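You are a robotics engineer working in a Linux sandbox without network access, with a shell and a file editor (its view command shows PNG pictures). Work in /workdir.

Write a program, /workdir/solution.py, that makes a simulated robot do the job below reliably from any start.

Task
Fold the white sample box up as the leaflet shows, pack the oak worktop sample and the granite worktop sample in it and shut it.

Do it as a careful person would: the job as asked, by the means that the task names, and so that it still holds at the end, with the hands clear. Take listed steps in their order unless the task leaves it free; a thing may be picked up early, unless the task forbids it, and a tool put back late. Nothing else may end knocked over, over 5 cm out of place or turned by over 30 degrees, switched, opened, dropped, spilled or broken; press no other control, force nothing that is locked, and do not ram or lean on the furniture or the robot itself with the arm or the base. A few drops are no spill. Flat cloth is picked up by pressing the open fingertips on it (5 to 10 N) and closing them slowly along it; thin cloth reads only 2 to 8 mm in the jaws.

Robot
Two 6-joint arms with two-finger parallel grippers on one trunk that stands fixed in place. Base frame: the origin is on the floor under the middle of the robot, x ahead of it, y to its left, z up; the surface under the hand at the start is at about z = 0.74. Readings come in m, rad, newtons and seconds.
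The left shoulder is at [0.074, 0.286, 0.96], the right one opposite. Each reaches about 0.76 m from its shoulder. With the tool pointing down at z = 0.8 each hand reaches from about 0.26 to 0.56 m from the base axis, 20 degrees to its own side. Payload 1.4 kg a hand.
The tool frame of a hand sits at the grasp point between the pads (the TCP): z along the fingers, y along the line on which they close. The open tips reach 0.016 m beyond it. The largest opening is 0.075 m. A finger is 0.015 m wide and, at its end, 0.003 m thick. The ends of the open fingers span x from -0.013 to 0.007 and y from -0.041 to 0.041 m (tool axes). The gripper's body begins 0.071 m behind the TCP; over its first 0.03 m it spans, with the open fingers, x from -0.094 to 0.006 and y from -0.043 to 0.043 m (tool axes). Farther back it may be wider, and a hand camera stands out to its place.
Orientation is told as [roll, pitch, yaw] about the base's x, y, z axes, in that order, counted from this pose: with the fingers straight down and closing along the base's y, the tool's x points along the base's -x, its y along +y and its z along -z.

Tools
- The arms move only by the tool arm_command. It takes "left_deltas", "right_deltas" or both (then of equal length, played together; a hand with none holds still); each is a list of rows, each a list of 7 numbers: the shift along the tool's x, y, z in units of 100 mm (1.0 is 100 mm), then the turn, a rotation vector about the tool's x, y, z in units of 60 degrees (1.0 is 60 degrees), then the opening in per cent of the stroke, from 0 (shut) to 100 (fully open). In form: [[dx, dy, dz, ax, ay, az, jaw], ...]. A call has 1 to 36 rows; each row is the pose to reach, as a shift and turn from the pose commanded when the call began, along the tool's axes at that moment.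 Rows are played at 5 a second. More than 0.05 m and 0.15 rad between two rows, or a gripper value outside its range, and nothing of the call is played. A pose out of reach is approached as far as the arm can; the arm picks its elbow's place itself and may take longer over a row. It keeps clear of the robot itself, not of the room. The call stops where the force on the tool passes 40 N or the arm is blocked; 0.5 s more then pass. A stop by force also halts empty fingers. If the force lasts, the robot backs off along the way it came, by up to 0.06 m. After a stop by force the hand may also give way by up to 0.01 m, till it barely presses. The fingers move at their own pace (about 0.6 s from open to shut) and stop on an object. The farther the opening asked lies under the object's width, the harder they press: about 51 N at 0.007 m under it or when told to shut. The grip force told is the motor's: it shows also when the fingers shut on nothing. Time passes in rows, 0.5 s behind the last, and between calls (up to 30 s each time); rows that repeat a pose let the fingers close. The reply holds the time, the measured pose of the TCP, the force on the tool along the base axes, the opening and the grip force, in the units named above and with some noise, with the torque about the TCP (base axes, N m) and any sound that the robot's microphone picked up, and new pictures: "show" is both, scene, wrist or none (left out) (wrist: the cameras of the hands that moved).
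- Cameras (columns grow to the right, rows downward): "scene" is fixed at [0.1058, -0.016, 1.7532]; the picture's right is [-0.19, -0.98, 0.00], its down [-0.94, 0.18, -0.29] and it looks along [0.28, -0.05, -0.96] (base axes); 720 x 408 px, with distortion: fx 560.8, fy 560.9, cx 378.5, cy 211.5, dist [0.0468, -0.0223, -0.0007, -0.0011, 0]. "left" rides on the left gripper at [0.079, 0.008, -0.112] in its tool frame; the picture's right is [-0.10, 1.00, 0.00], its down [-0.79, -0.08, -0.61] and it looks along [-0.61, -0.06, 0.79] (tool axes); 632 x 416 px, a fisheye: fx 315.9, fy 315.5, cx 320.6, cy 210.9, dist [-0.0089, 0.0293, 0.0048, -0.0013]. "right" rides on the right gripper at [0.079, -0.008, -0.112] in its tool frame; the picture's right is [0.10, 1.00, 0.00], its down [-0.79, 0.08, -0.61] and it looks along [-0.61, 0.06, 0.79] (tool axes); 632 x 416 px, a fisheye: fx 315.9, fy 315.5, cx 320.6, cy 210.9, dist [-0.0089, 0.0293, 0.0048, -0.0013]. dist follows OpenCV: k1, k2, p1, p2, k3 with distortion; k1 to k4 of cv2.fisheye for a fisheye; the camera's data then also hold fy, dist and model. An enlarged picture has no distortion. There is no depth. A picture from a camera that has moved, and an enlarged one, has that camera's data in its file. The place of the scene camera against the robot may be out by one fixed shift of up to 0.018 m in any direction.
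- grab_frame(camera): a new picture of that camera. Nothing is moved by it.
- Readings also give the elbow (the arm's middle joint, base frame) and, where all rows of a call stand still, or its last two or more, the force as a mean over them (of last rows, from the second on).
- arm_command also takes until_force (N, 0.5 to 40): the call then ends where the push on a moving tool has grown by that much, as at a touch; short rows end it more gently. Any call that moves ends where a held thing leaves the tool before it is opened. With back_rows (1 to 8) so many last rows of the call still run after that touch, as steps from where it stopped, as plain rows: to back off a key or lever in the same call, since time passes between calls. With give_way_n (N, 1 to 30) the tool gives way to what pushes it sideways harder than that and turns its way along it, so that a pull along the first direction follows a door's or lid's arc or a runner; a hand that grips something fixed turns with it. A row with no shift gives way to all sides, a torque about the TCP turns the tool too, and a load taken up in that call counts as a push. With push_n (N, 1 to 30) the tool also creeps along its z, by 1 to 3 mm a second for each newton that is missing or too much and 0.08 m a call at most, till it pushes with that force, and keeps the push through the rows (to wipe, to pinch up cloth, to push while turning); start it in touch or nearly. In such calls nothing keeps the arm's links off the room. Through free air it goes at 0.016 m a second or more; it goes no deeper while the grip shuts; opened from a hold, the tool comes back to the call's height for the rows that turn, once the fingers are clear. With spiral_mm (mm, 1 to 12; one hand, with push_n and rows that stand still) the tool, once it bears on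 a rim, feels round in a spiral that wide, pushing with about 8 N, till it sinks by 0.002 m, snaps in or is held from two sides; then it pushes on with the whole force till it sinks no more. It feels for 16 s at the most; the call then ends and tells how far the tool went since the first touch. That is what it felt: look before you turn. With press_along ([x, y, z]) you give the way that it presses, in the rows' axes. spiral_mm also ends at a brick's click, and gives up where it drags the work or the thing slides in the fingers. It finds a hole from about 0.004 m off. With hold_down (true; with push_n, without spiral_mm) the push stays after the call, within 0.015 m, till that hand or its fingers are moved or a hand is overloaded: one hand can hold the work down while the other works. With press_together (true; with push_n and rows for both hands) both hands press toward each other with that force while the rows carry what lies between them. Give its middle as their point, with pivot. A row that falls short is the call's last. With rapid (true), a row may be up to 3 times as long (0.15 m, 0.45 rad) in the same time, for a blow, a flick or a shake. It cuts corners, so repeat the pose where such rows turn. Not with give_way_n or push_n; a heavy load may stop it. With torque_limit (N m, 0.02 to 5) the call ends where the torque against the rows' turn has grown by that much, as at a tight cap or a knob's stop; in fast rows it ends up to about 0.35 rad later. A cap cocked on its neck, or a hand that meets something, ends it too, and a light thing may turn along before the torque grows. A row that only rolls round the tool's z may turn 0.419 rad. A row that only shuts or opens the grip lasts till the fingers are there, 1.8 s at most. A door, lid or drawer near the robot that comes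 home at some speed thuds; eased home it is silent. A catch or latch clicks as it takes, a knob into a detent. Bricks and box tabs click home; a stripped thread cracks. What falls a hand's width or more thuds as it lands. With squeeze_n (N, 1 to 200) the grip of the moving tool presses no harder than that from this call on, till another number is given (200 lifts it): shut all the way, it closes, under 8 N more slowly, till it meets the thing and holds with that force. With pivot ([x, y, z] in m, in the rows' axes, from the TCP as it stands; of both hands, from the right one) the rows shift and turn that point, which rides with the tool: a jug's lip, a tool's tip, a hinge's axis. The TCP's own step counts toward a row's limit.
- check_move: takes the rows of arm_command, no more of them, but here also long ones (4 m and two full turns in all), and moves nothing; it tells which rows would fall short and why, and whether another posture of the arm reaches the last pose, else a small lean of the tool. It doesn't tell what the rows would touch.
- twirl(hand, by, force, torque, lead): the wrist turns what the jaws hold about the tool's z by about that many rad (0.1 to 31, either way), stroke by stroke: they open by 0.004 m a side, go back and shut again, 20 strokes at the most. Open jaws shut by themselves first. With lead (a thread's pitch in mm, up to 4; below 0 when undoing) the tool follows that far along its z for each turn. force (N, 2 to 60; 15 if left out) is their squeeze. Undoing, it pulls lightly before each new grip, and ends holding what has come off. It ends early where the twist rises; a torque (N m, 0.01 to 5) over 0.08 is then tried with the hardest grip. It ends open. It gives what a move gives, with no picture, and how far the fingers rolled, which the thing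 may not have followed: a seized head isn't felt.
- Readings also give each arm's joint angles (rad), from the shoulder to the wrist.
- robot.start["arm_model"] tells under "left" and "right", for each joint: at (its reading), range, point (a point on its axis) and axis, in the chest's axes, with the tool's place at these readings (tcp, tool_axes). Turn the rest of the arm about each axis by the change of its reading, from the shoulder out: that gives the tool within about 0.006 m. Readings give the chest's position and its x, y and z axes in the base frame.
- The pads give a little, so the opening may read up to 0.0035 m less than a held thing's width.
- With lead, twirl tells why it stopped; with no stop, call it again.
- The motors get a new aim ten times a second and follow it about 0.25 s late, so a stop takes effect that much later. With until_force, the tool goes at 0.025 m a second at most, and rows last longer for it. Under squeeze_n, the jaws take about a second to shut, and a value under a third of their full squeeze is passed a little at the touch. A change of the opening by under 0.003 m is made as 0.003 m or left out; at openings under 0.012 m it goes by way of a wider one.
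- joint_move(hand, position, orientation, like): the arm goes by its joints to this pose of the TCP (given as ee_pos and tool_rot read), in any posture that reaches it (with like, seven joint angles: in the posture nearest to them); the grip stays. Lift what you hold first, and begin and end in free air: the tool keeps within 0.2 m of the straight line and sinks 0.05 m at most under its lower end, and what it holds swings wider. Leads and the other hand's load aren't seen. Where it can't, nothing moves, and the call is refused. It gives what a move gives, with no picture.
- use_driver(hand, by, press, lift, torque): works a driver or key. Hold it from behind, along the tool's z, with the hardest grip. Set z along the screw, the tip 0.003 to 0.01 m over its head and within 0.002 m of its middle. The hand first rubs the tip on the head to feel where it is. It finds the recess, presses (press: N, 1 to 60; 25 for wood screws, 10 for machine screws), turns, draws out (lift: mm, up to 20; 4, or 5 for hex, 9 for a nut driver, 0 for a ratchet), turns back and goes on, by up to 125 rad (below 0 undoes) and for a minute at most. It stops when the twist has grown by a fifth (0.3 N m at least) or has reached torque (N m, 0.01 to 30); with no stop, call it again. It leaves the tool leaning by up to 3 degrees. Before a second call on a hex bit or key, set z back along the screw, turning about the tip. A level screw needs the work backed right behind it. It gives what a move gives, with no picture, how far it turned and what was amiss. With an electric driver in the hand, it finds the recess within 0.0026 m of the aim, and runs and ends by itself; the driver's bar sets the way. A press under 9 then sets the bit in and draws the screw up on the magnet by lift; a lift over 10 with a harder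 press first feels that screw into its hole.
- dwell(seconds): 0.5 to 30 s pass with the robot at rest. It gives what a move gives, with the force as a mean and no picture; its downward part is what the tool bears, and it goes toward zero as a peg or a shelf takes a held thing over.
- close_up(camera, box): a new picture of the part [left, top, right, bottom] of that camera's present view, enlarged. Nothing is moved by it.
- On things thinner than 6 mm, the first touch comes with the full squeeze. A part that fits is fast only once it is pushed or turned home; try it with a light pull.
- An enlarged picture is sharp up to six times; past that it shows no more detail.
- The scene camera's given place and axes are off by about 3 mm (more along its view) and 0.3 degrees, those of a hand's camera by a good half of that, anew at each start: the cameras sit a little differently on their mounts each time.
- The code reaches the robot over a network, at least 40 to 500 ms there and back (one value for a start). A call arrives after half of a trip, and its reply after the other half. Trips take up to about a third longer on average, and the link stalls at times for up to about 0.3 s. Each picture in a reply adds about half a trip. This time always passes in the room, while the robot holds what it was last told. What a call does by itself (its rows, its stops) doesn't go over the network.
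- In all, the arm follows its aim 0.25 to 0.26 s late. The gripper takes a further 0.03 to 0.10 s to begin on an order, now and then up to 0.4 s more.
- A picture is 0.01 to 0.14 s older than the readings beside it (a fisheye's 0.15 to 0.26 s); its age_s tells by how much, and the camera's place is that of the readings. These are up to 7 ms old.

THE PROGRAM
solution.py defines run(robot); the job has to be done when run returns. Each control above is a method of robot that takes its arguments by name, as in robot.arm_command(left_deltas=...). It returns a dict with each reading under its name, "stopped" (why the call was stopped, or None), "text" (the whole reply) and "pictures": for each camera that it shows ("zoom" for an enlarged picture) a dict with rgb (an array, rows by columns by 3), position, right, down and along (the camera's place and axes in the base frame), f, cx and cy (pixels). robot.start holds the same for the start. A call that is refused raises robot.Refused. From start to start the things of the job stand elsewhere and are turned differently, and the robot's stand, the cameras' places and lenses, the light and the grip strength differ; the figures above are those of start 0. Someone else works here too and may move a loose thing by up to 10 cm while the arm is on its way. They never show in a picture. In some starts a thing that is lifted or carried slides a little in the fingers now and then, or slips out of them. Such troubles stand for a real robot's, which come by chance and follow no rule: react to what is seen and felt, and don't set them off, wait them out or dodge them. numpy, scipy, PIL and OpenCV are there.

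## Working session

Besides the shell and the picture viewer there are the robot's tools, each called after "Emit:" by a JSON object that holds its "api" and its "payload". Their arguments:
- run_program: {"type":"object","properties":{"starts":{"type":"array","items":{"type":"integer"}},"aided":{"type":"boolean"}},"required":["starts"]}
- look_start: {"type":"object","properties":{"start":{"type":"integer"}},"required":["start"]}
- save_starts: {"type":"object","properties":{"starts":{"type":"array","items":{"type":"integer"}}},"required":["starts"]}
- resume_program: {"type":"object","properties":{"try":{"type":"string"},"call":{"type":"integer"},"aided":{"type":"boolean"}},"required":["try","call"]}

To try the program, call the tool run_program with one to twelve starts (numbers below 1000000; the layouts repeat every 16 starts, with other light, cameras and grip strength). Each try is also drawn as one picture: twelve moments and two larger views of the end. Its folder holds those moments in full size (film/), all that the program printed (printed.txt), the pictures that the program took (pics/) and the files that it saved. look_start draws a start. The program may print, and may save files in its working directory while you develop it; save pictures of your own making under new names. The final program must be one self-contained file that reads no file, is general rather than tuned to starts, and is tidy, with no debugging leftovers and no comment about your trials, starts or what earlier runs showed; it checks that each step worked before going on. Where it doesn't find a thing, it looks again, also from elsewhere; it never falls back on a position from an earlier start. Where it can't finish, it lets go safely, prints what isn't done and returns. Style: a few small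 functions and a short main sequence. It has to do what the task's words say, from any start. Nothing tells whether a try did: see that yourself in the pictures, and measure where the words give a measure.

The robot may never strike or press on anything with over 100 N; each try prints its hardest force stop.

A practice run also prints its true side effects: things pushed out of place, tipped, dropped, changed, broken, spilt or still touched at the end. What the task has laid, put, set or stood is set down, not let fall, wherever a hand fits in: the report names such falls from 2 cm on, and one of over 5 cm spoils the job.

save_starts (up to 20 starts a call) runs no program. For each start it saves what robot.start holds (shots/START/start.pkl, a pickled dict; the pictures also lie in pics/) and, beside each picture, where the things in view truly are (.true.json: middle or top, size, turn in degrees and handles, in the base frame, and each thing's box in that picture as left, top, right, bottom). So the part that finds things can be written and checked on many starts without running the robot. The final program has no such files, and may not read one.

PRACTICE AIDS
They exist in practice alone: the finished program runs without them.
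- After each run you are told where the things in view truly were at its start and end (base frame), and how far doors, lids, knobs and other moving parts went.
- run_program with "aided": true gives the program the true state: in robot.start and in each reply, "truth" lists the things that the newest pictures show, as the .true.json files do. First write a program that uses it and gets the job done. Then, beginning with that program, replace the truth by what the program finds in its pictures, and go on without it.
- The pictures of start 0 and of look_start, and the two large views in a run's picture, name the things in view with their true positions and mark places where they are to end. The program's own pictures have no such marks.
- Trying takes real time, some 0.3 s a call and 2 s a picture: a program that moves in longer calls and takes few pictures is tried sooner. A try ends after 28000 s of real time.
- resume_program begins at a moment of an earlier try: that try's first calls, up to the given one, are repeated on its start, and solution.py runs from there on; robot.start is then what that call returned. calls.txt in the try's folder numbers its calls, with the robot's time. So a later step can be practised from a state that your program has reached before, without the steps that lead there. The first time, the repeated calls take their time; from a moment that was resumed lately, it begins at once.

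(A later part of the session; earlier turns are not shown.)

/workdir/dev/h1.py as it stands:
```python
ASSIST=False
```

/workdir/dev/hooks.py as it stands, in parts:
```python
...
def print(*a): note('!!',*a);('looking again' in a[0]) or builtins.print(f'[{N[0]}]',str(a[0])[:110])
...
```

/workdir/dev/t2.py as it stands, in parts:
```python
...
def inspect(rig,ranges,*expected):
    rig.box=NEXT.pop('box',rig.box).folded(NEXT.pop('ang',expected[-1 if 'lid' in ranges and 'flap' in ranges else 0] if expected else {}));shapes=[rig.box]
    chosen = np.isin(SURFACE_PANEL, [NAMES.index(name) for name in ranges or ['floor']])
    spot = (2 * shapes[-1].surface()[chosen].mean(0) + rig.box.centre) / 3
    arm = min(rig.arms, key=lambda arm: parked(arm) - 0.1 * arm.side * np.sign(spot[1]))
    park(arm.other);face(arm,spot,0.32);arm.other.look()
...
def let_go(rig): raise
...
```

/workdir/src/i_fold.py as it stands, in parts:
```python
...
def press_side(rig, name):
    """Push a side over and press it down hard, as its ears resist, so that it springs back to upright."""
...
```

```bash
cd /workdir; cat src/d_arm.py src/h_touch.py src/g_watch.py
```

```text
# ------------------------------------------------------------------ the arms

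class Goal(namedtuple('Goal', 'point R jaw push rows tip', defaults=(None, None, None, None, 1, None))):
    """A place for a point of the tool (tip), the tool's axes, the opening, the force to press
    with and the least number of rows. What is left out stays as it was, but a push ends."""

    @property
    def tcp(self):
        return self.point - self.R @ self.tip

    def but(self, **changes):
        return self._replace(**changes)

    def moved(self, shift):
        return self.but(point=self.point + shift)

    def up(self, height):
        return self.moved(UP * height)

    def back(self, distance):
        return self.moved(-self.R[:, 2] * distance)


Command = namedtuple('Command', 'p R jaw')


def tool_axes(angles):
    return Rotation.from_euler('xyz', angles).as_matrix() @ DOWN


class Arm:
    """One arm, with the corrections that make its readings agree with its camera."""

    def __init__(self, rig, name):
        self.rig, self.name, self.side = rig, name, 1 if name == 'left' else -1
        self.calibration = np.zeros(18)     # joint offsets, shift and turn of the base, and of the camera
        self.fix = np.zeros(6)              # shift and turn that hold near the present pose
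        self.sense = np.zeros(6)            # the way each joint last moved
        self.command = Command(*self.reading(), OPEN)
        self.aim, self.in_doubt = None, False

    @property
    def other(self):
        return next(arm for arm in self.rig.arms if arm is not self)

    def reading(self):
        return np.array(self.rig.last[self.name + '_ee_pos']), tool_axes(self.rig.last[self.name + '_tool_rot'])

    def opening(self):
        return self.rig.last[self.name + '_opening'] / MM

    def joints(self):
        q = inverse(self.side, *self.reading())
        if q is None:
            a, s = self.rig.last[self.name + '_joint angles'], self.side
            q = np.array([-s * a[0], a[1], a[3] - np.pi / 2, a[4], s * (a[5] - np.pi / 2), -s * a[6]])
        return q

    def chain(self, q=None):
        return true_chain(self.side, self.calibration, self.joints() if q is None else q)

    def pose(self, tip=TCP):
        chain = self.chain()
        R = rotation(self.fix[3:]) @ chain.R
        return chain.p + self.fix[:3] + R @ tip, R

    def posture(self, p, R):
        """The joint readings at which the tool truly has this pose, or None."""
        base, level = shoulder(self.side), rotation(-self.calibration[9:12])
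        q = inverse(self.side, base + level @ (p - self.fix[:3] - self.calibration[6:9] - base),
                    level @ rotation(-self.fix[3:]) @ R)
        return q - self.calibration[:6] if q is not None and joint_room(q - self.calibration[:6]) > 0 else None

    def strength(self, goal):
        """About the hardest that the tool can press down at a goal."""
        q = self.posture(goal.tcp, goal.R)
        if q is None:
            return 0
        J = jacobian(self.chain(q), goal.tcp)
        return 0.185 / np.linalg.norm(J / STIFFNESS @ J[2])

    def give(self, goal, q):
        """How far the soft joints must be sent past a posture for the tool to press as a goal says."""
        chain = forward(self.side, q)
        give = goal.push @ jacobian(chain, chain.p + chain.R @ goal.tip) / STIFFNESS
        return give * min(1, 0.185 / (1e-9 + np.linalg.norm(forward(self.side, q + give).p - chain.p)))

    def command_for(self, goal, previous):
        """The pose to ask for so that the tool gets to a goal in spite of friction and load, and its posture."""
        q = self.posture(goal.tcp, goal.R)
        if q is None:
            raise Setback('a pose is out of reach')
        self.sense = np.where(abs(q - previous) > 3e-4, np.clip((q - previous) / 0.002, -1, 1), self.sense)
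        return Command(*forward(self.side, q + STICTION * self.sense + self.give(goal, q))[:2], goal.jaw), q

    def rows(self, *goals):
        start = self.aim or Goal(*self.pose(), self.command.jaw, np.zeros(3), 1, TCP)
        rows, q = [], self.joints()
        for goal in goals:
            kept = start.but(push=np.zeros(3))
            goal = Goal(*(old if new is None else new for old, new in zip(kept, goal)))
            turn = rotation_vector(goal.R @ start.R.T)
            count = int(np.ceil(max(goal.rows, np.linalg.norm(goal.point - start.point) / 0.02,
                                    np.linalg.norm(turn) / 0.1, np.linalg.norm(goal.push - start.push) / 5) - 1e-6))
            for share in np.arange(1, count + 1) / count:
                between = Goal(*(a + (b - a) * share for a, b in zip(start, goal)))
                command, q = self.command_for(between.but(R=rotation(turn * share) @ start.R), q)
                rows.append(command)
            start = goal
        self.aim = start
        return rows

    def move(self, *goals, **options):
        self.rig.play({self: self.rows(*goals)}, **options)

    def relax(self):
        """Take the place that the hand has got to as its aim; returns a goal that ends its push."""
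        push = self.aim.push if self.aim else np.zeros(3)
        self.aim = Goal(*self.pose(), self.command.jaw, push, 1, TCP)
        return self.aim.but(push=None, jaw=None, rows=3)

    def swing(self, q):
        """Go to a posture by the joints."""
        p, R = forward(self.side, q)[:2]
        like = [-self.side * q[0], q[1], 0, q[2] + np.pi / 2, q[3], self.side * q[4] + np.pi / 2, -self.side * q[5]]
        self.rig.call('joint_move', hand=self.name, position=p.tolist(), like=[float(a) for a in like],
                      orientation=Rotation.from_matrix(R @ DOWN).as_euler('xyz').tolist())
        self.command = Command(p, R, self.command.jaw)

    def outline(self):
        """Clouds of points whose hulls cover the fingers and the rest of the hand."""
        p, R = self.pose()
        fingers = [(FINGER + [0, self.opening() * MM / 2, 0]) * [1, s, 1] for s in (1, -1)]
        return [points @ R.T + p for points in fingers + [corners(block[None]) for block in PALM]]

    def camera(self, picture):
        """Place and axes of the camera in the tool frame, as the robot tells them."""
        p, R = self.reading()
        return R.T @ (picture['position'] - p), R.T @ np.c_[picture['right'], picture['down'], picture['along']]

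    def look(self):
        picture = self.rig.call('grab_frame', camera=self.name)['pictures'][self.name]
        self.fix = np.zeros(6)
        mount = self.camera(picture)
        eye, axes, pivot = true_camera(self.side, self.calibration, self.joints(), mount)
        view = View(picture, eye, axes, pivot, self.outline()[:3] + self.other.outline())
        view.joints, view.mount = self.joints(), mount
        return view


def true_chain(side, calibration, q):
    chain, base, tilt = forward(side, q + calibration[:6]), shoulder(side), rotation(calibration[9:12])
    points = (np.vstack([chain.p, chain.points]) - base) @ tilt.T + base + calibration[6:9]
    return Chain(points[0], tilt @ chain.R, points[1:], chain.axes @ tilt.T)


def true_camera(side, calibration, q, mount):
    p, R = true_chain(side, calibration, q)[:2]
    return p + R @ (mount[0] + calibration[12:15]), R @ rotation(calibration[15:]) @ mount[1], p


def short_steps(start, rows):
    """Rows (a command for each arm) cut up so that none is too long for the robot."""
    steps = []
    for row in rows:
        turns = [rotation_vector(b.R @ a.R.T) for a, b in zip(start, row)]
        count = int(np.ceil(max(1, *(np.linalg.norm(b.p - a.p) / 0.048 for a, b in zip(start, row)),
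                                *(np.linalg.norm(turn) / 0.145 for turn in turns))))
        steps += [[Command(a.p + (b.p - a.p) * share, rotation(turn * share) @ a.R, b.jaw)
                   for a, b, turn in zip(start, row, turns)] for share in np.arange(1, count + 1) / count]
        start = row
    return steps


def delta(start, to):
    shift, turn = start.R.T @ (to.p - start.p) * 10, rotation_vector(start.R.T @ to.R) * 3 / np.pi
    return [*shift.tolist(), *turn.tolist(), float(np.clip(100 * to.jaw / OPEN, 0, 100))]


class Rig:
    """The robot, and what is known of the things on the table."""

    def __init__(self, robot):
        self.robot, self.last = robot, robot.start
        self.arms = Arm(self, 'left'), Arm(self, 'right')
        self.box = None
        self.samples = {}
        self.table_edge, self.leaflet = 0.1, (0.52, -0.5, 0.5)
        self.bare = np.zeros(PLAN.shape[:2], bool)
        self.clicked, self.near_wing_due, self.nudge = False, False, 0

    @property
    def lid_arm(self):
        return self.arms[self.box.lid_side < 0]

    @property
    def front_arm(self):
        return self.lid_arm.other

    def call(self, tool, **arguments):
        try:
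            reply = getattr(self.robot, tool)(**arguments)
        except self.robot.Refused as refusal:
            raise Setback(f'refused: {refusal}') from None
        if 'left_ee_pos' in reply:
            self.last = reply
        self.clicked |= bool(re.search(r'heard.*click', reply['text']))
        return reply

    def play(self, paths, pressing=False, carrying=False, **options):
        """Play the arms' rows together. A stop is a setback unless the hand is meant to press hard."""
        todo = [[paths[arm][min(i, len(paths[arm]) - 1)] if arm in paths else arm.command for arm in self.arms]
                for i in range(max(map(len, paths.values())))]
        moving, slips = list(paths), 0
        while todo:
            rows = short_steps([arm.command for arm in self.arms], todo)
            now, todo = rows[:36], rows[36:]
            deltas = {arm.name + '_deltas': [delta(arm.command, row[k]) for row in now]
                      for k, arm in enumerate(self.arms) if arm in moving}
            reply = self.call('arm_command', show='none', **deltas, **options)
            stop, short = reply['stopped'] or '', 'out of reach' in reply['text']
            for arm, command in zip(self.arms, now[-1]):
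                halted = stop or short and arm in moving
                arm.command = Command(*arm.reading(), command.jaw) if halted else command
            if 'left the tool' in stop and not carrying and slips < 4:
                todo = rows[max(0, int(re.search(r'row (\d+)', stop)[1]) - 2):]
                moving, slips, options = self.arms, slips + 1, {}
            elif stop or short:
                for arm in self.arms if stop else moving:
                    arm.aim = None
                if pressing:
                    return
                raise Setback(stop or 'a pose is out of reach')


# ---------------------------------------------------- holding and gripping card

def leading(R, way):
    """The point of the shut fingertips that comes first when they move this way."""
    return TIP + np.clip(8 * R.T @ way, -1, 1) * [8, 3, 0] * MM


def finger(R, way, opening):
    """The tip of the finger that lies this way from the other."""
    return TIP + [0, np.sign(R[:, 1] @ way) * opening / 2 * MM, 0]


def touch_down(goal, force):
    """Goals that bring the tool gently down on a place and press there."""
    return goal.up(8 * MM), Goal(), goal.up(-5 * MM).but(rows=3), Goal(), goal.but(push=-UP * force, rows=3)


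def hold(arm, spots, force, away, leans=(15, 25, 35, 0), busy=None, steady=False):
    """Press the box down at one of the spots with the shut fingers, the hand leaning away along its y."""
    rig, points = arm.rig, obstacles(arm.rig)

    def pose(spot, lean, heading, spin):
        way = about(UP, heading) @ rig.box.way(0, away, 0)
        R = frame(-UP * cos(lean) - way * sin(lean), way) @ about(UP, spin)
        return Goal(rig.box.at(*spot), R, 0, tip=leading(R, -UP))

    def options():
        for choice in itertools.product(spots, leans, (0, -30, 30, -60, 60), (0, 90, 180, 270)):
            goal, (spot, lean, heading, _) = pose(*choice), choice
            cost = spots.index(spot) / 20 + abs(lean - leans[0]) / 150 + abs(heading) / 300
            cost += max(0, 1.5 * force - arm.strength(goal)) / 10
            yield Option(arm, choice, cost, [(goal.up(0.07), points), (goal, points)])

    choice = choose(options(), body(arm.other) if busy is None else busy).choice
    travel(arm, pose(*choice).up(0.07))
    align(arm, steady)
    goal = pose(*choice)
    arm.move(*touch_down(goal, min(force, 0.65 * arm.strength(goal))))


def lift_off(arm, height=0.07):
    start = arm.relax()
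    arm.move(start.but(rows=4), Goal(), start.up(height))


def grip_goal(box, name, spot, into, skew, flip):
    """The pose that grips a panel at a spot, the fingers pointing into it, but for a skew."""
    point, R = box.on(name, *spot)
    way = about(UP, skew) @ [*into, 0]
    return Goal(point, frame(R @ way, R @ np.cross(way, UP) * flip), tip=TCP)


def grip_options(arm, shapes, name, spots, into, skews=(0, -15, 15, -30, 30), cost=lambda skew, flip: abs(skew) / 60):
    """Ways to grip a panel and to keep hold of it while the box goes through these shapes."""
    clouds = [obstacles(arm.rig, box=shape) for shape in shapes]
    for spot, skew, flip in itertools.product(spots, skews, (1, -1)):
        choice = name, spot, into, skew, flip
        stations = [(grip_goal(shape, *choice), points) for shape, points in zip(shapes, clouds)]
        ends = [(goal.back(0.045), points) for goal, points in (stations[0], stations[-1])]
        yield Option(arm, choice, cost(skew, flip) + spots.index(spot) / 20, ends + stations)


def take(option, angles, jaw, steady=False):
    """Grip the card as planned, bringing it to these angles; returns the grip's pose as a function of the folds."""
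    arm = option.arm

    def pose(angles):
        return grip_goal(arm.rig.box.folded(angles), *option.choice)

    def astride():
        return pose(angles).but(point=(pose(angles).point + pose({}).point) / 2, jaw=jaw)

    start = astride().back(0.045)
    travel(arm, start.up(0.04) if start.R[2, 2] > -0.8 else start)
    align(arm, steady)
    arm.move(astride().back(0.045), astride().but(rows=3), Goal(), pose(angles).but(jaw=0, rows=3), Goal(rows=3))
    if arm.opening() < 1:
        raise Setback('the fingers missed the card')
    return pose


def letting_go(goal, jaw=32):
    """Goals that open the fingers and draw them off the card."""
    return Goal(jaw=jaw), Goal(rows=2), goal.back(0.048)


def let_go(rig):
    """After a setback: end all pushes, open the fingers and draw the hands back."""
    for arm in rig.arms:
        if parked(arm):
            continue
        start = arm.relax()
        for goals in ((start, Goal(jaw=OPEN * (arm.opening() > 1)), Goal(rows=3)),
                      (start.back(0.04).up(0.01),), (start.back(0.04).up(0.06),)):
            with contextlib.suppress(Setback):
                arm.move(*goals, squeeze_n=200)


# ---------------------------------------------------------- watching the box

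def fit(box, views, ranges, freedom=1.0):
    """Fit the box, lying about as given, to the pictures, and search the named folds through their ranges."""
    fullest = max(views, key=lambda view: len(support(box, view)))
    for view in views:
        view.correct(np.zeros(6))
    box = box.shifted(slide(box, fullest))
    if ranges:
        box = unfold(refine(box, views, freedom=freedom, reaches=(5, 3))[0], views, ranges)
    held = LOCKED if box.angles['inner'] > 80 else ()
    loose = [(name, 6 if name in ranges else 3) for name in NAMES[1:]
             if name in ranges or name not in held and max(box.angles[name], box.angles[PANELS[name].parent]) > 3]
    return refine(box, views, loose, freedom)[0]


def align(arm, steady=False):
    """Take up from a look how the hand truly stands to the box.

    Steady keeps the box's reckoned place, by which the other hand is working. A poor
    match is a setback; less is asked of the next one, as the box is inspected in between.
    """
    rig, view = arm.rig, arm.look()
    if len(support(rig.box, view)) <= 40:
        return
    seen = fit(rig.box, [view], {}, 0.2)
    arm.in_doubt = agreement(seen, view) < (0.35 if arm.in_doubt else 0.55)
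    if arm.in_doubt or steady and np.linalg.norm(seen.centre - rig.box.centre) > 0.012:
        raise Setback('the box is not as it was')
    rig.box = rig.box if steady else seen
    back = about(UP, rig.box.place[2] - seen.place[2])
    p = back @ (view.pivot + view.error[:3] - seen.centre) + rig.box.centre
    arm.fix = np.r_[p - view.pivot, rotation_vector(back @ rotation(view.error[3:]))]


def best_fit(guesses, views, ranges):
    """The guess that fits the pictures best, fitted, or None if the first picture bears out none."""
    fits = []
    for guess in guesses:
        if len(support(guess, views[0])) > 40:
            box = fit(guess, views, ranges)
            if agreement(box, views[0]) > 0.65:
                fits.append((evidence(box, views), box))
    return max(fits, key=lambda pair: pair[0])[1] if fits else None


def search(rig, ranges, shapes):
    """Look for the box all over the table."""
    for (x, y), arm in itertools.product(LOOKOUTS[:3], rig.arms):
        park(arm.other)
        view = face(arm, np.array([x, y, TABLE]), 0.45)
        yaws = rig.box.place[2] + np.arange(-45, 46, 3)
        box = best_fit([guess for shape in shapes for guess in locate(shape, view, yaws)[:2]], [view], ranges)
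        if box and box.place[0] < rig.leaflet[0]:
            return box
    raise Unfinished('the box was lost from sight')


def inspect(rig, ranges, *expected):
    """Measure the box's place and the named folds with both cameras, beginning from the folds known and expected.

    Returns the nearer picture.
    """
    shapes = [rig.box.folded(angles) for angles in ({}, *expected)]
    chosen = np.isin(SURFACE_PANEL, [NAMES.index(name) for name in ranges or ['floor']])
    spot = (2 * shapes[-1].surface()[chosen].mean(0) + rig.box.centre) / 3
    arm = min(rig.arms, key=lambda arm: parked(arm) - 0.1 * arm.side * np.sign(spot[1]))
    park(arm.other)
    views = [face(arm, spot, 0.32), arm.other.look()]
    rig.box = best_fit(shapes, views, ranges) or search(rig, ranges, shapes)
    return views[0]
```

```bash
cd /workdir; cat dev/hooks.py dev/h2.py dev/w.sh dev/s.sh dev/d.sh dev/mk.sh; cat src/a_base.py
```

```text
# ---- development hooks
import pickle, time, traceback, builtins
np.set_printoptions(precision=1, suppress=True, linewidth=200)
LOG=[];VIEWS=[];N=[0];TRUTH=[{},{}];RIG=[None];ASSIST=False;FROM=None;WATCH=();DBG=open('dbg.txt','w')
def note(*a): builtins.print(f'[{N[0]}]',*a,file=DBG,flush=True)
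def print(*a): note('!!',*a);('looking again' in a[0]) or builtins.print(f'[{N[0]}]',str(a[0])[:110])
TN={'left side':'near side','right side':'far side','left front ear':'near front ear','right front ear':'far front ear','left back ear':'near back ear','right back ear':'far back ear','front wall':'front','wall top':'top','inner wall':'inner','back wall':'back','lid':'lid','lid flap':'flap','left lid wing':'near wing','right lid wing':'far wing'}
def tr(r):
    T=r['truth'] if isinstance(r['truth'],list) else r['truth']['things']
    return {t['name'].replace('white sample box','box').replace('box ',''):t for t in T}
def tangles(T,side):
    A={TN[k]:t['now'] for k,t in T.items() if k in TN}
    return A if side>0 else {k.replace('near','X').replace('far','near').replace('X','far'):v for k,v in A.items()}
def ab(k): return ''.join(w[0] for w in k.split()) if ' ' in k else k
def plain(x):
    if isinstance(x,tuple) and hasattr(x,'_fields'): return ('NT',type(x).__name__,tuple(x))
    return x
def state(rig):
    return pickle.dumps(([{k:plain(v) for k,v in vars(a).items() if k!='rig'} for a in rig.arms],{k:np.packbits(v) if k=='bare' else v for k,v in vars(rig).items() if k not in('robot','arms','last','box')},None if rig.box is None else (rig.box.place,rig.box.angles),{k:v for k,v in rig.last.items() if k not in('pictures','arm_model','truth')}))
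def restore(robot,run,n):
    log=pickle.load(open(f'/workdir/runs/{run}/log.pkl','rb'));arms,d,box,last=pickle.loads(log[n])
    assert abs(last['time_s']-robot.start['time_s'])<25,(last['time_s'],robot.start['time_s'])
    st=robot.start;robot.start=last;rig=Rig(robot);robot.start=st;d['bare']=np.unpackbits(d['bare'])[:rig.bare.size].reshape(rig.bare.shape)>0;vars(rig).update(d);rig.box=box and Box(*box[0],box[1])
    for a,v in zip(rig.arms,arms): vars(a).update({k:globals()[x[1]](*x[2]) if isinstance(x,tuple) and len(x)==3 and isinstance(x[0],str) else x for k,x in v.items()})
    LOG[:]=log[:n];N[0]=n;return rig
def stack(): return [f.name for f in traceback.extract_stack()]
_call=Rig.call
def call(self,tool,**kw):
    LOG.append(state(self));RIG[0]=self
    try: r=_call(self,tool,**kw)
    except Setback: LOG.pop();raise
    N[0]+=1
    if r.get('stopped'): note('STOP',r['stopped'][:90],stack()[-5:-2])
    if 'out of reach' in r['text']: note([l[:150] for l in r['text'].split('\n') if 'out of reach' in l])
    if re.search('heard',r['text']): note(re.findall('heard.{0,30}',r['text']))
    if tool=='joint_move': note('swing')
    if tool=='grab_frame' and 'truth' in r: TRUTH[:]=[{**TRUTH[0],**tr(r)},tr(r)]
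    return r
Rig.call=call
_play=Rig.play
def play(self,paths,**kw):
    try: _play(self,paths,**kw)
    finally:
        S=stack()
        if set(S)&set(WATCH) and 'travel' not in S:
            for a in paths: where(a,[s for s in S if s not in('play','move')][-2])
            if 'truth' in self.last: peek(self)
Rig.play=play
_look=Arm.look
def look(self):
    v=_look(self);b=self.rig.box;v.n=N[0]
    VIEWS.append(dict(n=N[0],hand=self.name,lens=v.lens,jpg=cv2.imencode('.png',v.rgb)[1],mounted=v.mounted,pivot=v.pivot,free=np.packbits(v.free),joints=v.joints,mount=v.mount,box=b and (b.place,dict(b.angles)),truth=TRUTH[-1],tag=stack()[-6:-2]));v.rec=VIEWS[-1];return v
Arm.look=look
def err(rig):
    b=TRUTH[0].get('box')
    if not b or not rig.box: return ''
    return f"err {(rig.box.place[:2]-b['centre'][:2])*1e3} {(rig.box.place[2]-b['yaw']+90)%180-90:.1f}"
def where(arm,tag='',tip=None):
    tip=(arm.aim.tip if arm.aim else TCP) if tip is None else tip;p,R=arm.pose(tip);B=arm.rig.box
    note(f"   {tag} {arm.name[0]} {B.axes.T@(p-B.centre)*1e3}"+(f" aim {B.axes.T@(arm.aim.point-B.centre)*1e3}" if arm.aim else '')+f" F {B.axes.T@arm.rig.last[arm.name+'_force']} o {arm.opening():.1f}")
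def peek(rig,tag=''):
    old=tangles(TRUTH[0],rig.box.lid_side);rig.call('grab_frame',camera='scene')
    note(f'   peek {tag}',err(rig),' '.join(f"{ab(k)}={t}" for k,t in tangles(TRUTH[1],rig.box.lid_side).items() if abs(t-(old.get(k) or 0))>1))
_align=align
def align(arm,steady=False):
    rig=arm.rig;b=rig.box
    try: _align(arm,steady)
    finally:
        d=(rig.box.place-b.place)*[1e3,1e3,1];e=arm.fix*[1e3,1e3,1e3,57,57,57]
        if WATCH or abs(np.r_[d[:2],e[:3]]).max()>3.5 or abs(d[2])>1.2 or not arm.fix.any(): note(' align',stack()[-3],arm.name[0],d,e,err(rig))
_best=best_fit
def best_fit(guesses,views,ranges):
    b=_best(guesses,views,ranges);views[0].rec.update(ranges=ranges,guesses=[(g.place,g.angles) for g in guesses]);AG[0]=b and [f'{agreement(b,v):.2f}' for v in views];return b
AG=[0]
_inspect=inspect
def inspect(rig,ranges,*expected):
    b=rig.box;view=_inspect(rig,ranges,*expected);A=tangles(TRUTH[0],b.lid_side);now=rig.box.angles
    note('see',' '.join(f"{ab(k)}={now[k]:.0f}"+(f"/{A[k]:.0f}" if k in A else '')+('*' if abs(now[k]-A.get(k,now[k]))>4 else '') for k in NAMES if k in ranges or abs(now[k]-A.get(k,now[k]))>4),'moved',(rig.box.place-b.place)*[1e3,1e3,1],err(rig),*(AG[0] or ()))
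    if ASSIST: rig.box=rig.box.folded({k:A[k] for k in A if abs(now[k]-A[k])>5 and k in ranges})
    return view
_sight=sight_samples
def sight_samples(rig,view,names):
    f=_sight(rig,view,names)
    for n in names:
        t=TRUTH[1].get(n+' worktop sample');p=rig.samples.get(n)
        note(n,(p*[1e3,1e3,1] if n in f else 'none'),t and (f"err {(p[:2]-t['centre'][:2])*1e3} {(p[2]-t['yaw']+90)%180-90:.0f}" if n in f else t['centre']))
    return f
_choose=choose
def choose(options,busy=None):
    who=stack()[-3];o=_choose(options,busy)
    if WATCH and who!='face': note(' plan',who,o.arm.name,str(o.choice)[-60:],round(2-o.cost,2))
    return o
def main(rig):
    if rig.box is None: survey(rig);note('survey',err(rig),rig.table_edge,rig.leaflet)
    if not rig.samples: find_samples(rig,('oak','granite'))
    fold_box(rig);pack_samples(rig);shut_box(rig);print('done');park(*rig.arms)
def run(robot):
    rig=restore(robot,*FROM) if FROM else Rig(robot);t=time.time()
    try: main(rig)
    except (Unfinished,Setback) as e: print('END '+str(e));note([f.name for f in traceback.extract_tb(e.__traceback__)][2:])
    except Exception: print('CRASH');note(traceback.format_exc()[-1500:])
    note('real',round(time.time()-t));LOG.append(state(rig));pickle.dump(LOG,open('log.pkl','wb'));pickle.dump(VIEWS,open('views.pkl','wb'))
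def wall(arm,tag=''):
    rig=arm.rig;B=rig.box;p,R=arm.pose(TIP);F=B.axes.T@rig.last[arm.name+'_force'];g=rig.last[arm.name+'_grasp_force'];o=arm.opening()
    rig.call('grab_frame',camera='scene');A=tangles(TRUTH[0],B.lid_side);f,t,i=A['front'],A['top'],A['inner']
    note(f"{tag} {f:.1f}/{t:.1f}/{i:.1f} y={49*sin(f-90)+6.8*sin(t+f-90)+50*sin(270-f-t-i):.1f} o={o:.1f} g={g:.0f} p={B.axes.T@(p-B.centre)*1e3} F={F.round()}")
    return t
def stepwise(names,angles,every=1):
    _move=Arm.move
    def move(self,*goals,**kw):
        S=stack()
        if S[-3] not in names: return _move(self,*goals,**kw)
        for k in range(0,len(goals),every):
            _move(self,*goals[k:k+every],**kw);rig=self.rig;B=rig.box;o=self.opening();L=rig.last
            P=[B.axes.T@(self.pose(TIP+[0,s*o/2e3,0])[0]-B.centre)*1e3 for s in ((1,-1) if o>8 else (0,))];F=B.axes.T@L[self.name+'_force'];g=L[self.name+'_grasp_force']
            rig.call('grab_frame',camera='scene');A=tangles(TRUTH[0],B.lid_side);b=TRUTH[0]['box']
            note(self.name[0],k,*(p.round().astype(int) for p in P),f'o{o:.0f} g{g:.0f}',F.round().astype(int),*(f'{ab(a)}={A.get(a)}' for a in angles),(np.array(b['centre'][:2])*1e3).astype(int),b['yaw'])
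    Arm.move=move
FROM=('127_start8',108);WATCH=('lever',);ASSIST=False
def main(rig):
    for name in ('far side','far wing','flap','near wing'):
        try: lever(rig,name)
        except Setback as e: print(str(e));let_go(rig)
        inspect(rig,{name:(0,60)})
grep -v "align\|hold\|lift_off\|plan" /workdir/runs/$1*/dbg.txt | sed 's/err \[[^]]*\] [-0-9.]*//; s/; the commanded pose.*//' | grep -v "^  File\|^    \|Traceback\|^<run" | tr -s ' ' | awk '/peek/{sub(/^\[[0-9]*\] peek/,"");printf "%s",$0;next}{printf "\n%s",$0}' | cut -c1-200 | head -${2:-60}; echo
cd /workdir/runs; for r in $1_start*; do echo "== $r" $(grep -o "see .*" $r/dbg.txt | grep -o " \(ns\|fs\|nw\|fw\|flap\|back\)=[-0-9]*/[-0-9]*" | sed 's/=[-0-9]*\//=/' | awk -F= '{if($1==p)printf ",%s",$2;else printf " %s",$0;p=$1}'); grep "!!\|real\|thud" $r/dbg.txt | sed 's/; looking again//; s/; the commanded pose.*//; s/(the readings are.*//; s/(hand on some.*//; s/stopped in row/row/; s/the force on the tool passed its limit at//' | cut -c1-110 | awk '{k=$0;sub(/^\[[0-9]*\]/,"",k);if(k!=p)print;p=k}' | tail -${2:-10}; done
# usage: d.sh run [n]
for r in /workdir/runs/$1*; do echo "== $(basename $r)"; grep -v "^ \|^$\|^<run" $r/dbg.txt | sed 's/ moved \[[^]]*\]//; s/; the commanded pose.*//; s/(the readings are.*//; s/stopped in row/row/; s/err \[\([^]]*\)\]/e\1/' | tr -s ' ' | cut -c1-${3:-140} | tail -${2:-25}; done
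cat /workdir/src/[a-z]_*.py /workdir/dev/hooks.py /workdir/dev/$1 > /workdir/solution.py
"""Fold the sample box up, pack the two worktop samples in it and shut it.

Base-frame lengths are metres and angles of the card are degrees. Places on the box
are millimetres in its own frame: x across it, away from the robot, y towards the
lid, z up from the table. Jaw openings are millimetres.
"""
import contextlib
import functools
import itertools
import re
from collections import namedtuple

import cv2
import numpy as np
from scipy.ndimage import map_coordinates, maximum_filter1d
from scipy.optimize import least_squares
from scipy.spatial.transform import Rotation

MM = 1e-3
TABLE = 0.74
UP = np.array([0.0, 0.0, 1.0])
DOWN = np.diag([-1.0, 1.0, -1.0])
TCP = np.zeros(3)
TIP = np.array([-3, 0, 16]) * MM
OPEN = 75


class Setback(Exception):
    """An action did not go as meant; it may be tried again after a new look."""


class NoWay(Setback):
    """No pose of the arms was found for an action; nothing has been touched."""


class Unfinished(Exception):
    """A step of the job could not be done."""


# ------------------------------------------------------------------ geometry

def sin(degrees):
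    return np.sin(np.radians(degrees))


def cos(degrees):
    return np.cos(np.radians(degrees))


def unit(v):
    return np.asarray(v, float) / np.linalg.norm(v, axis=-1, keepdims=True)


def rotation(vector):
    return Rotation.from_rotvec(vector).as_matrix()


def about(axis, degrees):
    return rotation(np.asarray(axis, float) * np.radians(degrees))


def rotation_vector(R):
    return Rotation.from_matrix(R).as_rotvec()


def frame(z, x):
    """Tool axes with the fingers along z and the x axis as near to x as can be."""
    z = unit(z)
    y = unit(np.cross(z, x))
    return np.c_[np.cross(y, z), y, z]


# ---------------------------------------------------------------- kinematics

LINKS = np.array([[20, 0, 0], [0, 0, 264], [245, 0, 60], [74, 0, 0], [35, 0, 0]]) * MM
JOINT_AXES = np.eye(3)[[2, 1, 1, 1, 2, 0]]
FLANGE = np.array([[0, 0, 1.0], [0, 1, 0], [-1, 0, 0]])
LOWER = np.array([-2.5, -1.536, -1.536, -1.536, -1.536, -2.059])
UPPER = np.array([2.5, 2.059, 1.483, 1.536, 1.536, 2.059])
STIFFNESS = np.array([80, 80, 80, 10, 10, 10.0])
STICTION = np.array([4, 11, 11, 6, 6, 7]) * 1e-3
Chain = namedtuple('Chain', 'p R points axes')


def shoulder(side):
    return np.array([0.06, 0.3 * side, 0.96])


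def forward(side, q):
    """The tool's pose, with a point and the axis of every joint."""
    turns = rotation(JOINT_AXES * q[:, None])
    R, points, axes = turns[0], [shoulder(side)], [UP]
    for link, axis, turn in zip(LINKS, JOINT_AXES[1:], turns[1:]):
        points.append(points[-1] + R @ link)
        axes.append(R @ axis)
        R = R @ turn
    return Chain(points[-1] + R @ [0.1313, 0, -0.044], R @ FLANGE, np.array(points), np.array(axes))


def inverse(side, p, R):
    """Joint angles for a tool pose, or None if the arm is too short."""
    wrist = p - 0.044 * R[:, 0] - 0.1663 * R[:, 2] - shoulder(side)
    q1 = np.arctan2(wrist[1], wrist[0])
    pitch, q5, q6 = Rotation.from_matrix(rotation(-q1 * UP) @ R @ FLANGE.T).as_euler('YZX')
    pitch += 2 * np.pi * (pitch < -1.5)
    r = np.hypot(*wrist[:2]) - 0.02 - 0.074 * np.cos(pitch)
    z = wrist[2] + 0.074 * np.sin(pitch)
    upper, fore = np.linalg.norm(LINKS[1:3], axis=1)
    bend = (r * r + z * z - upper ** 2 - fore ** 2) / (2 * upper * fore)
    if abs(bend) > 1:
        return None
    q2 = np.arctan2(r, z) - np.arctan2(fore * np.sqrt(1 - bend ** 2), upper + fore * bend)
    q3 = np.arccos(bend) - np.arctan2(0.245, 0.06)
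    return np.array([q1, q2, q3, pitch - q2 - q3, q5, q6])


def jacobian(chain, point):
    return np.cross(chain.axes, point - chain.points).T


def joint_room(q):
    """How far a posture is from the joint stops and from a stretched elbow."""
    return -1 if q is None else min((q - LOWER).min(), (UPPER - q).min(), 0.4 * (q[2] + 1.33))


# The hand as balls and as blocks, in its tool frame.
BALLS = np.array([[-5, 0, 0, 20], [-20, 0, -40, 35], [-15, 0, -100, 45], [-70, 0, -100, 45],
                  [-44, 0, -130, 58], [-44, 0, -190, 45], [79, 0, -115, 32], [30, 0, -120, 30]]) * MM
PALM = np.array([[-94, -43, -101, 6, 43, -71], [-85, -62, -145, 0, 62, -101],
                 [55, -24, -145, 103, 24, -100], [-80, -38, -240, -8, 38, -145]]) * MM
HAND = np.vstack([PALM, np.array([[-15, -43, -25, 7, 43, 16], [-45, -60, -71, 7, 60, -25]]) * MM])


def corners(blocks):
    return np.array([c for b in blocks for c in itertools.product(*b.reshape(2, 3).T)])


PALM_CORNERS = corners(PALM)


def balls(chain):
    """Hand, wrist and forearm as rows of centre and radius."""
    hand = np.c_[BALLS[:, :3] @ chain.R.T + chain.p, BALLS[:, 3]]
    forearm = np.c_[np.linspace(chain.points[3], chain.points[2], 6), np.full(6, 0.042)]
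    return np.vstack([hand, forearm, np.r_[chain.points[4] + 0.06 * chain.axes[4], 0.04]])


def apart(A, B):
    return (np.linalg.norm(A[:, None, :3] - B[:, :3], axis=2) - A[:, None, 3] - B[:, 3]).min()
```

```bash
cd /workdir; cat src/e_plan.py | sed -n 1,160p; grep -n "STOP\|see " runs/127_start1/dbg.txt | cut -c1-170 | head -40
```

```text
# ------------------------------------------------------- planning and travel

def obstacles(rig, angles=None, box=None, without=None):
    """Points on all that stands up from the table."""
    points = [(box or rig.box).folded(angles or {}).surface()] if rig.box else [np.empty((0, 3))]
    top = np.array(list(itertools.product(np.linspace(-0.5, 0.5, 7), np.linspace(-0.5, 0.5, 4), [1]))) * SAMPLE
    points += [top @ about(UP, yaw).T + [x, y, TABLE] for name, (x, y, yaw) in rig.samples.items() if name != without]
    points = np.vstack(points)
    return points[points[:, 2] > TABLE + 6 * MM]


def off_trunk(p, R):
    x, _, z = (np.vstack([PALM_CORNERS, TCP]) @ R.T + p).T
    return np.maximum(x - 0.163, z - 0.92).min()


def clearance(rig, p, R, points, blocks=PALM):
    """Distance of the hand from the table, the trunk, the leaflet and the given points."""
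    x, y, z = (np.vstack([PALM_CORNERS, TCP]) @ R.T + p).T
    foot, right, left = rig.leaflet
    gaps = [z[:-1] - TABLE, off_trunk(p, R),
            np.max([foot + 0.3 * (z - TABLE) - x, right - y, y - left, z - TABLE - 0.27], axis=0)]
    if len(points):
        local = ((points - p) @ R)[:, None]
        gaps.append(np.maximum(blocks[:, :3] - local, local - blocks[:, 3:]).max(2))
    return min(gap.min() for gap in gaps)


def body(arm):
    """Balls that cover an arm where it is and where it is told to be."""
    told = inverse(arm.side, *arm.command[:2])
    return np.vstack([balls(arm.chain(q)) for q in (arm.joints(), told) if q is not None])


# A way to do an action: the arm, what else was chosen, its drawback and the poses
# that it passes, each as a goal with the points that the hand must keep off there.
Option = namedtuple('Option', 'arm choice cost stations')


def merit(option, busy):
    arm, room, gap, way = option.arm, 1, 1, None
    for goal, points in option.stations:
        q = arm.posture(goal.tcp, goal.R)
        room = min(room, joint_room(q))
        if room < 0.05:
            return -np.inf
        way = abs(q - arm.joints()).max() if way is None else way
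        gap = min(gap, clearance(arm.rig, goal.tcp, goal.R, points))
        if goal.push is not None:
            gap = min(gap, off_trunk(*forward(arm.side, q + arm.give(goal, q))[:2]))
        if busy is not None:
            gap = min(gap, 0.6 * apart(balls(arm.chain(q)), busy))
        if gap < 2 * MM:
            return -np.inf
    return min(room / 0.25, 1) + min(gap / 0.02, 1) - option.cost - 0.05 * way


def choose(options, busy=None):
    """The option that keeps best off the joint stops, the things about and the busy balls."""
    best, score = None, -np.inf
    for option in options:
        if 2 - option.cost > score and (value := merit(option, busy)) > score:
            best, score = option, value
    if best is None:
        raise NoWay('no way to reach it')
    return best._replace(cost=2 - score)


def sweep(option):
    """Balls that cover the arm at all stations of an option."""
    arm = option.arm
    return np.vstack([balls(arm.chain(arm.posture(goal.tcp, goal.R))) for goal, _ in option.stations])


def raised(arm, q, height):
    """A posture like q with the hand at least so high, drawn in if it has to be."""
    p, R = arm.chain(q)[:2]
    inward = unit((shoulder(arm.side) - p) * [1, 1, 0])
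    for back in (0, 0.03, 0.06, 0.1) if p[2] < height else ():
        high = arm.posture(p + inward * back + UP * (height - p[2]), R)
        if joint_room(high) > 0.02:
            return high
    return q


def leg(start, end):
    """Postures from one to another, with a pause at the end so that no corner is cut."""
    way = abs(end - start).max()
    return [*np.linspace(start, end, int(way / 0.08) + 2)[1:], end] if way else []


def route(arm, end):
    """Postures that lead to the end through free air, no higher than need be."""
    start, points, busy = arm.joints(), obstacles(arm.rig), body(arm.other)
    floor = min(arm.chain(start).p[2], arm.chain(end).p[2], TABLE + 0.1) - 0.025
    best = None
    for height in (0, 0.85, 0.9, 0.96, 1.02, 1.08):
        stops = [start, raised(arm, start, height), raised(arm, end, height), end]
        path = [q for a, b in zip(stops, stops[1:]) for q in leg(a, b)]
        gaps = [min(clearance(arm.rig, c.p, c.R, points, HAND), apart(balls(c), busy), c.p[2] - floor)
                for c in map(arm.chain, path)]
        lack = np.sum(np.maximum(0.02 - np.array(gaps), 0) ** 2)
        if best is None or lack < 0.8 * best[0] - 1e-5:
            best = lack, path
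    return best[1]


def travel(arm, goal):
    """Bring a free hand to a goal."""
    goal = goal.but(jaw=arm.command.jaw if goal.jaw is None else goal.jaw, push=np.zeros(3),
                    tip=TCP if goal.tip is None else goal.tip)
    arm.fix = np.zeros(6)
    end = arm.posture(goal.tcp, goal.R)
    if end is None:
        raise Setback('a pose is out of reach')
    rows = [Command(*forward(arm.side, q)[:2], goal.jaw) for q in route(arm, end) or [end]]
    arm.rig.play({arm: rows}, squeeze_n=200)
    if abs(arm.joints() - end).max() > 0.035:
        arm.swing(end)
    arm.aim, arm.sense = goal, np.zeros(6)


EYE = np.array([79, 0, -112]) * MM
SIGHT = np.array([-sin(23), 0, cos(23)])


def berth(arm):
    """A pose out of the way, with the camera towards the middle of the table."""
    inward = unit([0.16, -0.36 * arm.side, 0])
    return Goal(np.array([0.27, 0.36 * arm.side, 0.97]), frame(inward * sin(25) - UP * cos(25), -inward), OPEN)


def parked(arm):
    return np.linalg.norm(arm.pose()[0] - berth(arm).point) < 0.025


def park(*arms):
    for arm in arms:
        if not parked(arm):
            travel(arm, berth(arm))


def face(arm, target, distance=0.36, headings=(0, -30, -60, -90, 30)):
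    """Bring the camera to where it sees a place well; headings count outwards from straight ahead."""
    points, outward = obstacles(arm.rig), unit((target - shoulder(arm.side)) * [1, 1, 0])

    def options():
        for rank, heading in enumerate(headings):
            for lean in (0, 12, 24, 36):
                R = frame(outward * sin(lean) - UP * cos(lean), about(UP, heading * arm.side) @ [-1, 0, 0])
                goal = Goal(target - R @ (EYE + distance * SIGHT), R, OPEN, tip=TCP)
                yield Option(arm, goal, rank / 5 + lean / 60, [(goal, points), (goal.but(tip=3 * TIP), points)])

    travel(arm, choose(options(), body(arm.other)).choice)
    return arm.look()


8:[63] see ns=20/19 moved [-3.6 -4.3 -0.3] err [-9.5  2. ] -0.8 0.93 0.94
9:[70] see ns=34/34 moved [ 1.8 -0.3  0.1] err [-8.4  3.1] -0.6 0.98 0.97
10:[77] see ns=49/50 moved [ 1.8 -0.8  0.1] err [-7.3  3.1] -0.6 0.93 0.61
11:[90] see ns=83/84 nfe=-12/-11 nbe=-11/-11 moved [ 2.8 -1.1  0.5] err [-5.8  1.9] -0.0 0.90 0.97
14:[107] see  moved [-92.3 -39.9 -25.3] err [-8.   2.6] -0.7 0.95
15:[120] see ns=89/90 nfe=-23/-24 nbe=-23/-24 moved [-0.9 -1.6 -0.2] err [-7.3  2.7] -0.6 0.95 0.88
16:[124] STOP stopped in row 36 (right hand): the arm was blocked (hand on something outside); the comma ['move', 'play', 'play']
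19:[131] see fs=0/0 moved [-5.2 -2.4 -0.3] err [-7.3  3.2] -0.2 0.78 0.56
20:[135] STOP stopped in row 36 (right hand): the arm was blocked (hand on something outside); the comma ['move', 'play', 'play']
22:[141] see fs=5/5 moved [-4.3 -1.3 -0.3] err [-7.8  3.2] 0.1 1.00 0.83
23:[145] STOP stopped in row 36 (right hand): the arm was blocked (hand on something outside); the comma ['move', 'play', 'play']
26:[152] see fs=5/5 moved [-7.3 -2.2 -1.2] err [-7.   2.3] -0.3 1.00 0.85
28:[159] see  moved [19.9 10.5  2.9] err [-7.8  2. ] 0.2 0.85 0.87
29:[163] STOP stopped in row 36 (right hand): the arm was blocked (hand on something outside); the comma ['move', 'play', 'play']
32:[170] see fs=5/5 moved [-6.  -3.  -0.8] err [-6.5  2. ] 0.1 0.99 0.84
33:[174] STOP stopped in row 36 (right hand): the arm was blocked (hand on something outside); the comma ['move', 'play', 'play']
35:[180] see fs=7/7 moved [-3.1 -0.9 -0.6] err [-7.1  2.7] 0.1 0.99 0.83
37:[188] see fs=5/5 moved [ 2.5 -0.6  0.5] err [-6.7  2.4] 0.4 0.99 0.83
38:[192] STOP stopped in row 36 (right hand): the arm was blocked (hand on something outside); the comma ['move', 'play', 'play']
41:[199] see fs=5/5 moved [-9.1 -2.8 -1.8] err [-7.   2.4] -0.6 1.00 0.84
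42:[206] see  moved [19.6  4.1  3.5] err [-7.8  1.9] -0.2 0.79 0.86
43:[210] STOP stopped in row 36 (right hand): the arm was blocked (hand on something outside); the comma ['move', 'play', 'play']
46:[217] see fs=7/7 moved [-4.  -2.5 -0.8] err [-6.4  2.3] -0.1 0.99 0.84
47:[224] see fs=20/23 moved [ 2.2 -0.8  0.5] err [-6.5  3.3] 0.2 0.99 0.84
48:[231] see fs=37/37 moved [ 0.4 -0.6  0.2] err [-7.9  3.2] -0.1 1.00 0.84
49:[238] see fs=57/57 moved [0.2 1.5 0.1] err [-7.4  3.1] -0.1 0.99 0.84
50:[246] STOP stopped in row 14 (right hand): the arm was blocked; the commanded pose is now the measure ['move', 'play', 'play']
52:[256] see fs=80/78 ffe=-2/0 fbe=-3/0 moved [-62.8   7.  -14.1] err [-8.9  2.7] -0.3 0.85
53:[267] see  moved [ 64.4 -10.9  14.9] err [-7.9  1.6] -0.3 0.87
54:[274] STOP stopped in row 14 (right hand): the arm was blocked; the commanded pose is now the measure ['move', 'play', 'play']
56:[284] see fs=86/84 ffe=-11/-7 fbe=-8/-8 moved [-59.8   7.5 -12.2] err [-8.6  2.8] -0.4 0.88
57:[295] see  moved [65.3 -4.8 12.5] err [-8.2  2. ] 0.0 0.95
58:[310] see nfe=89/89 moved [-1.  -1.5 -1.1] err [-7.7  3.9] -0.6 0.96 0.84
59:[325] see ffe=92/88 moved [-0.8 -1.5  0.1] err [-7.9  4.5] -0.7 0.90 0.82
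61:[344] see front=46/44 top=111/48* moved [ 0.5 -1.5 -0. ] err [-7.3  2. ] -0.2 0.82 0.81
62:[352] STOP stopped in row 10 (right hand): the held thing left the tool; the commanded pose is now th ['move', 'play', 'play']
63:[354] STOP stopped in row 5 (right hand): the held thing left the tool; the commanded pose is now the ['move', 'play', 'play']
64:[357] STOP stopped in row 4 (right hand): the held thing left the tool; the commanded pose is now the ['move', 'play', 'play']
65:[364] STOP stopped in row 3 (right hand): the held thing left the tool; the commanded pose is now the ['move', 'play', 'play']
66:[365] STOP stopped in row 7 (right hand): the held thing left the tool; the commanded pose is now the ['move', 'play', 'play']
```

```bash
cd /workdir/dev; cat > h2.py <<'E'
FROM=('127_start1',238);WATCH=('press_side',);ASSIST=False
def main(rig):
    try: press_side(rig,'far side')
    except Setback as e: print(str(e));let_go(rig)
    inspect(rig,{'far side':(10,100)})
E
sh mk.sh h2.py
```

```text
(no output)
```

Emit:
{"api": "resume_program", "payload": {"try": "127_start1", "call": 238, "aided": true}}

```text
start 1: the program ran to its end; ended at 761 s after 20 calls; force stops 0; side effects: none; picture: runs/130_start1/film.png
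truly, at the start (base frame, m): white sample box middle [0.524, 0.003, 0.741], turned 29.0 degrees; oak worktop sample middle [0.46, 0.45, 0.75], turned 71.0 degrees; white sample box inside top [0.523, 0.004, 0.743], turned 29.0 degrees; granite worktop sample middle [0.559, -0.318, 0.75], turned 174.0 degrees; white sample box left lid wing middle [0.339, 0.13, 0.741], turned to 0.0 degrees (shut 90.0, open 0.0); white sample box lid flap middle [0.385, 0.256, 0.741], turned to 0.0 degrees (shut 90.0, open 0.0); white sample box lid middle [0.429, 0.176, 0.741], turned to -0.0 degrees (shut 90.0, open 0.0); white sample box left side middle [0.427, -0.051, 0.741], turned to 0.0 degrees (shut 90.0, open 0.0); white sample box left back ear middle [0.378, 0.038, 0.741], turned to 0.0 degrees (shut 90.0, open 0.0); white sample box back wall middle [0.475, 0.092, 0.741], turned to -0.0 degrees (shut 90.0, open 0.0); white sample box left front ear middle [0.476, -0.141, 0.741], turned to -0.0 degrees (shut 90.0, open 0.0); white sample box right lid wing middle [0.516, 0.227, 0.741], turned to 0.0 degrees (shut 90.0, open 0.0); white sample box right back ear middle [0.573, 0.144, 0.741], turned to 0.0 degrees (shut 90.0, open 0.0); white sample box front wall middle [0.573, -0.086, 0.741], turned to -0.0 degrees (shut 90.0, open 0.0); white sample box wall top middle [0.586, -0.11, 0.741], turned to -0.0 degrees (shut 90.0, open 0.0); white sample box inner wall middle [0.599, -0.134, 0.741], turned to -0.0 degrees (shut 90.0, open 0.0)
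truly, at the end (base frame, m): white sample box middle [0.405, -0.031, 0.741], turned -2.0 degrees; oak worktop sample middle [0.46, 0.45, 0.75], turned 71.0 degrees; white sample box inside top [0.405, -0.029, 0.743], turned -2.0 degrees; granite worktop sample middle [0.463, -0.434, 0.75], turned 90.0 degrees; white sample box right side middle [0.495, -0.033, 0.766], turned to 80.6 degrees (shut 90.0, open 0.0); white sample box left side middle [0.317, -0.028, 0.766], turned to 86.6 degrees (shut 90.0, open 0.0); white sample box right front ear middle [0.494, -0.136, 0.765], turned to -4.2 degrees (shut 90.0, open 0.0); white sample box front wall middle [0.402, -0.132, 0.742], turned to 0.2 degrees (shut 90.0, open 0.0); white sample box left front ear middle [0.302, -0.127, 0.765], turned to -23.4 degrees (shut 90.0, open 0.0); white sample box wall top middle [0.401, -0.16, 0.742], turned to -0.1 degrees (shut 90.0, open 0.0); white sample box right back ear middle [0.501, 0.067, 0.765], turned to -4.4 degrees (shut 90.0, open 0.0); white sample box back wall middle [0.408, 0.071, 0.741], turned to -0.0 degrees (shut 90.0, open 0.0); white sample box left back ear middle [0.309, 0.071, 0.765], turned to -23.8 degrees (shut 90.0, open 0.0); white sample box inner wall middle [0.4, -0.187, 0.742], turned to 0.0 degrees (shut 90.0, open 0.0); white sample box lid flap middle [0.414, 0.258, 0.742], turned to 0.1 degrees (shut 90.0, open 0.0); white sample box lid middle [0.411, 0.167, 0.741], turned to 0.0 degrees (shut 90.0, open 0.0)
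truly, parts that move: white sample box left lid wing turns from 90 (shut) to 0 (open) degrees: 0 at the start, 0 to 0.1 on the way, 0 at the end; white sample box lid flap turns from 90 (shut) to 0 (open) degrees: 0 at the start, 0 to 0.2 on the way, 0.1 at the end; white sample box lid turns from 90 (shut) to 0 (open) degrees: -0 at the start, -0.2 to 0.2 on the way, 0 at the end; white sample box left side turns from 90 (shut) to 0 (open) degrees: 0 at the start, 0 to 152.8 on the way, 86.6 at the end; white sample box left back ear turns from 90 (shut) to 0 (open) degrees: 0 at the start, -40.9 to 0.1 on the way, -23.8 at the end; white sample box back wall turns from 90 (shut) to 0 (open) degrees: -0 at the start, -0.2 to 0.2 on the way, -0 at the end; white sample box left front ear turns from 90 (shut) to 0 (open) degrees: -0 at the start, -40.5 to -0 on the way, -23.4 at the end; white sample box right lid wing turns from 90 (shut) to 0 (open) degrees: 0 at the start, 0 to 0.5 on the way, 0.5 at the end
```

```bash
cd /workdir; cat runs/130_start1/dbg.txt | cut -c1-220; tail -22 runs/130_start1/calls.txt | cut -c1-260
```

```text
[238]  plan press_side right (0, -15, 15, -1) 1.62
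[239]  plan hold left ((0, 215, 3), 15, 0, 0) 1.96
[241]  align hold l [-1.7  0.6 -0.2] [-0.2  0.8  0.2 -0.4 -0.2  0. ] err [-9.1  3.7] -0.2
[242]    hold l [ -3.3 216.6   0.9] aim [  0. 215.   3.] F [ 2.5 -0.2 15.9] o 0.0
[243]    peek  err [-9.1  3.7] -0.2 
[245]  align press_side r [0. 0. 0.] [-2.3  0.5 -0.4  0.1 -0.1 -0.2] err [-9.1  3.7] -0.2
[246]    press_side r [49.6 -2.8 23.7] aim [55.8  0.  28.9] F [-1.  -2.1  3. ] o 0.0
[247]    peek  err [1.9 3.7] 1.8 fs=134.5
[248] STOP stopped in row 14 (right hand): the arm was blocked; the commanded pose is now the measure ['move', 'play', 'play']
[248]    press_side r [ 52.5 -11.8  37.8] F [ 1.  -1.5  2.3] o 0.0
[249]    peek  err [-1.1  1.7] 1.8 fs=136.0 ffe=-5.1 fbe=-5.3
[250]    press_side r [90.4  0.4 77.5] aim [102.1   0.   91.3] F [-3.6 -1.6 -1.5] o 0.0
[251]    peek  err [9.9 1.7] 3.8 fs=80.6
[252]    lift_off l [ -5.  217.8  85.8] aim [ -4.6 216.7  90. ] F [-0.2 -0.5 -1.7] o 0.0
[253]    peek  err [9.9 1.7] 3.8 
[256] swing
[258] see fs=82/81 moved [-15.7   2.3  -3.6] err [-5.9  4. ] 0.1 0.99 0.82
[258] real 40
237 712.1 s grab_frame
238 712.7 s grab_frame
239 719.5 s arm_command
240 722.5 s arm_command
241 722.9 s grab_frame
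242 726.7 s arm_command
243 727.1 s grab_frame
244 731.4 s arm_command
245 731.8 s grab_frame
246 737.3 s arm_command
247 737.7 s grab_frame
248 742.1 s arm_command
249 742.5 s grab_frame
250 746.7 s arm_command
251 747.0 s grab_frame
252 749.9 s arm_command
253 750.3 s grab_frame
254 753.6 s arm_command
255 759.0 s arm_command
256 760.1 s joint_move
257 760.4 s grab_frame
258 761.0 s grab_frame
```

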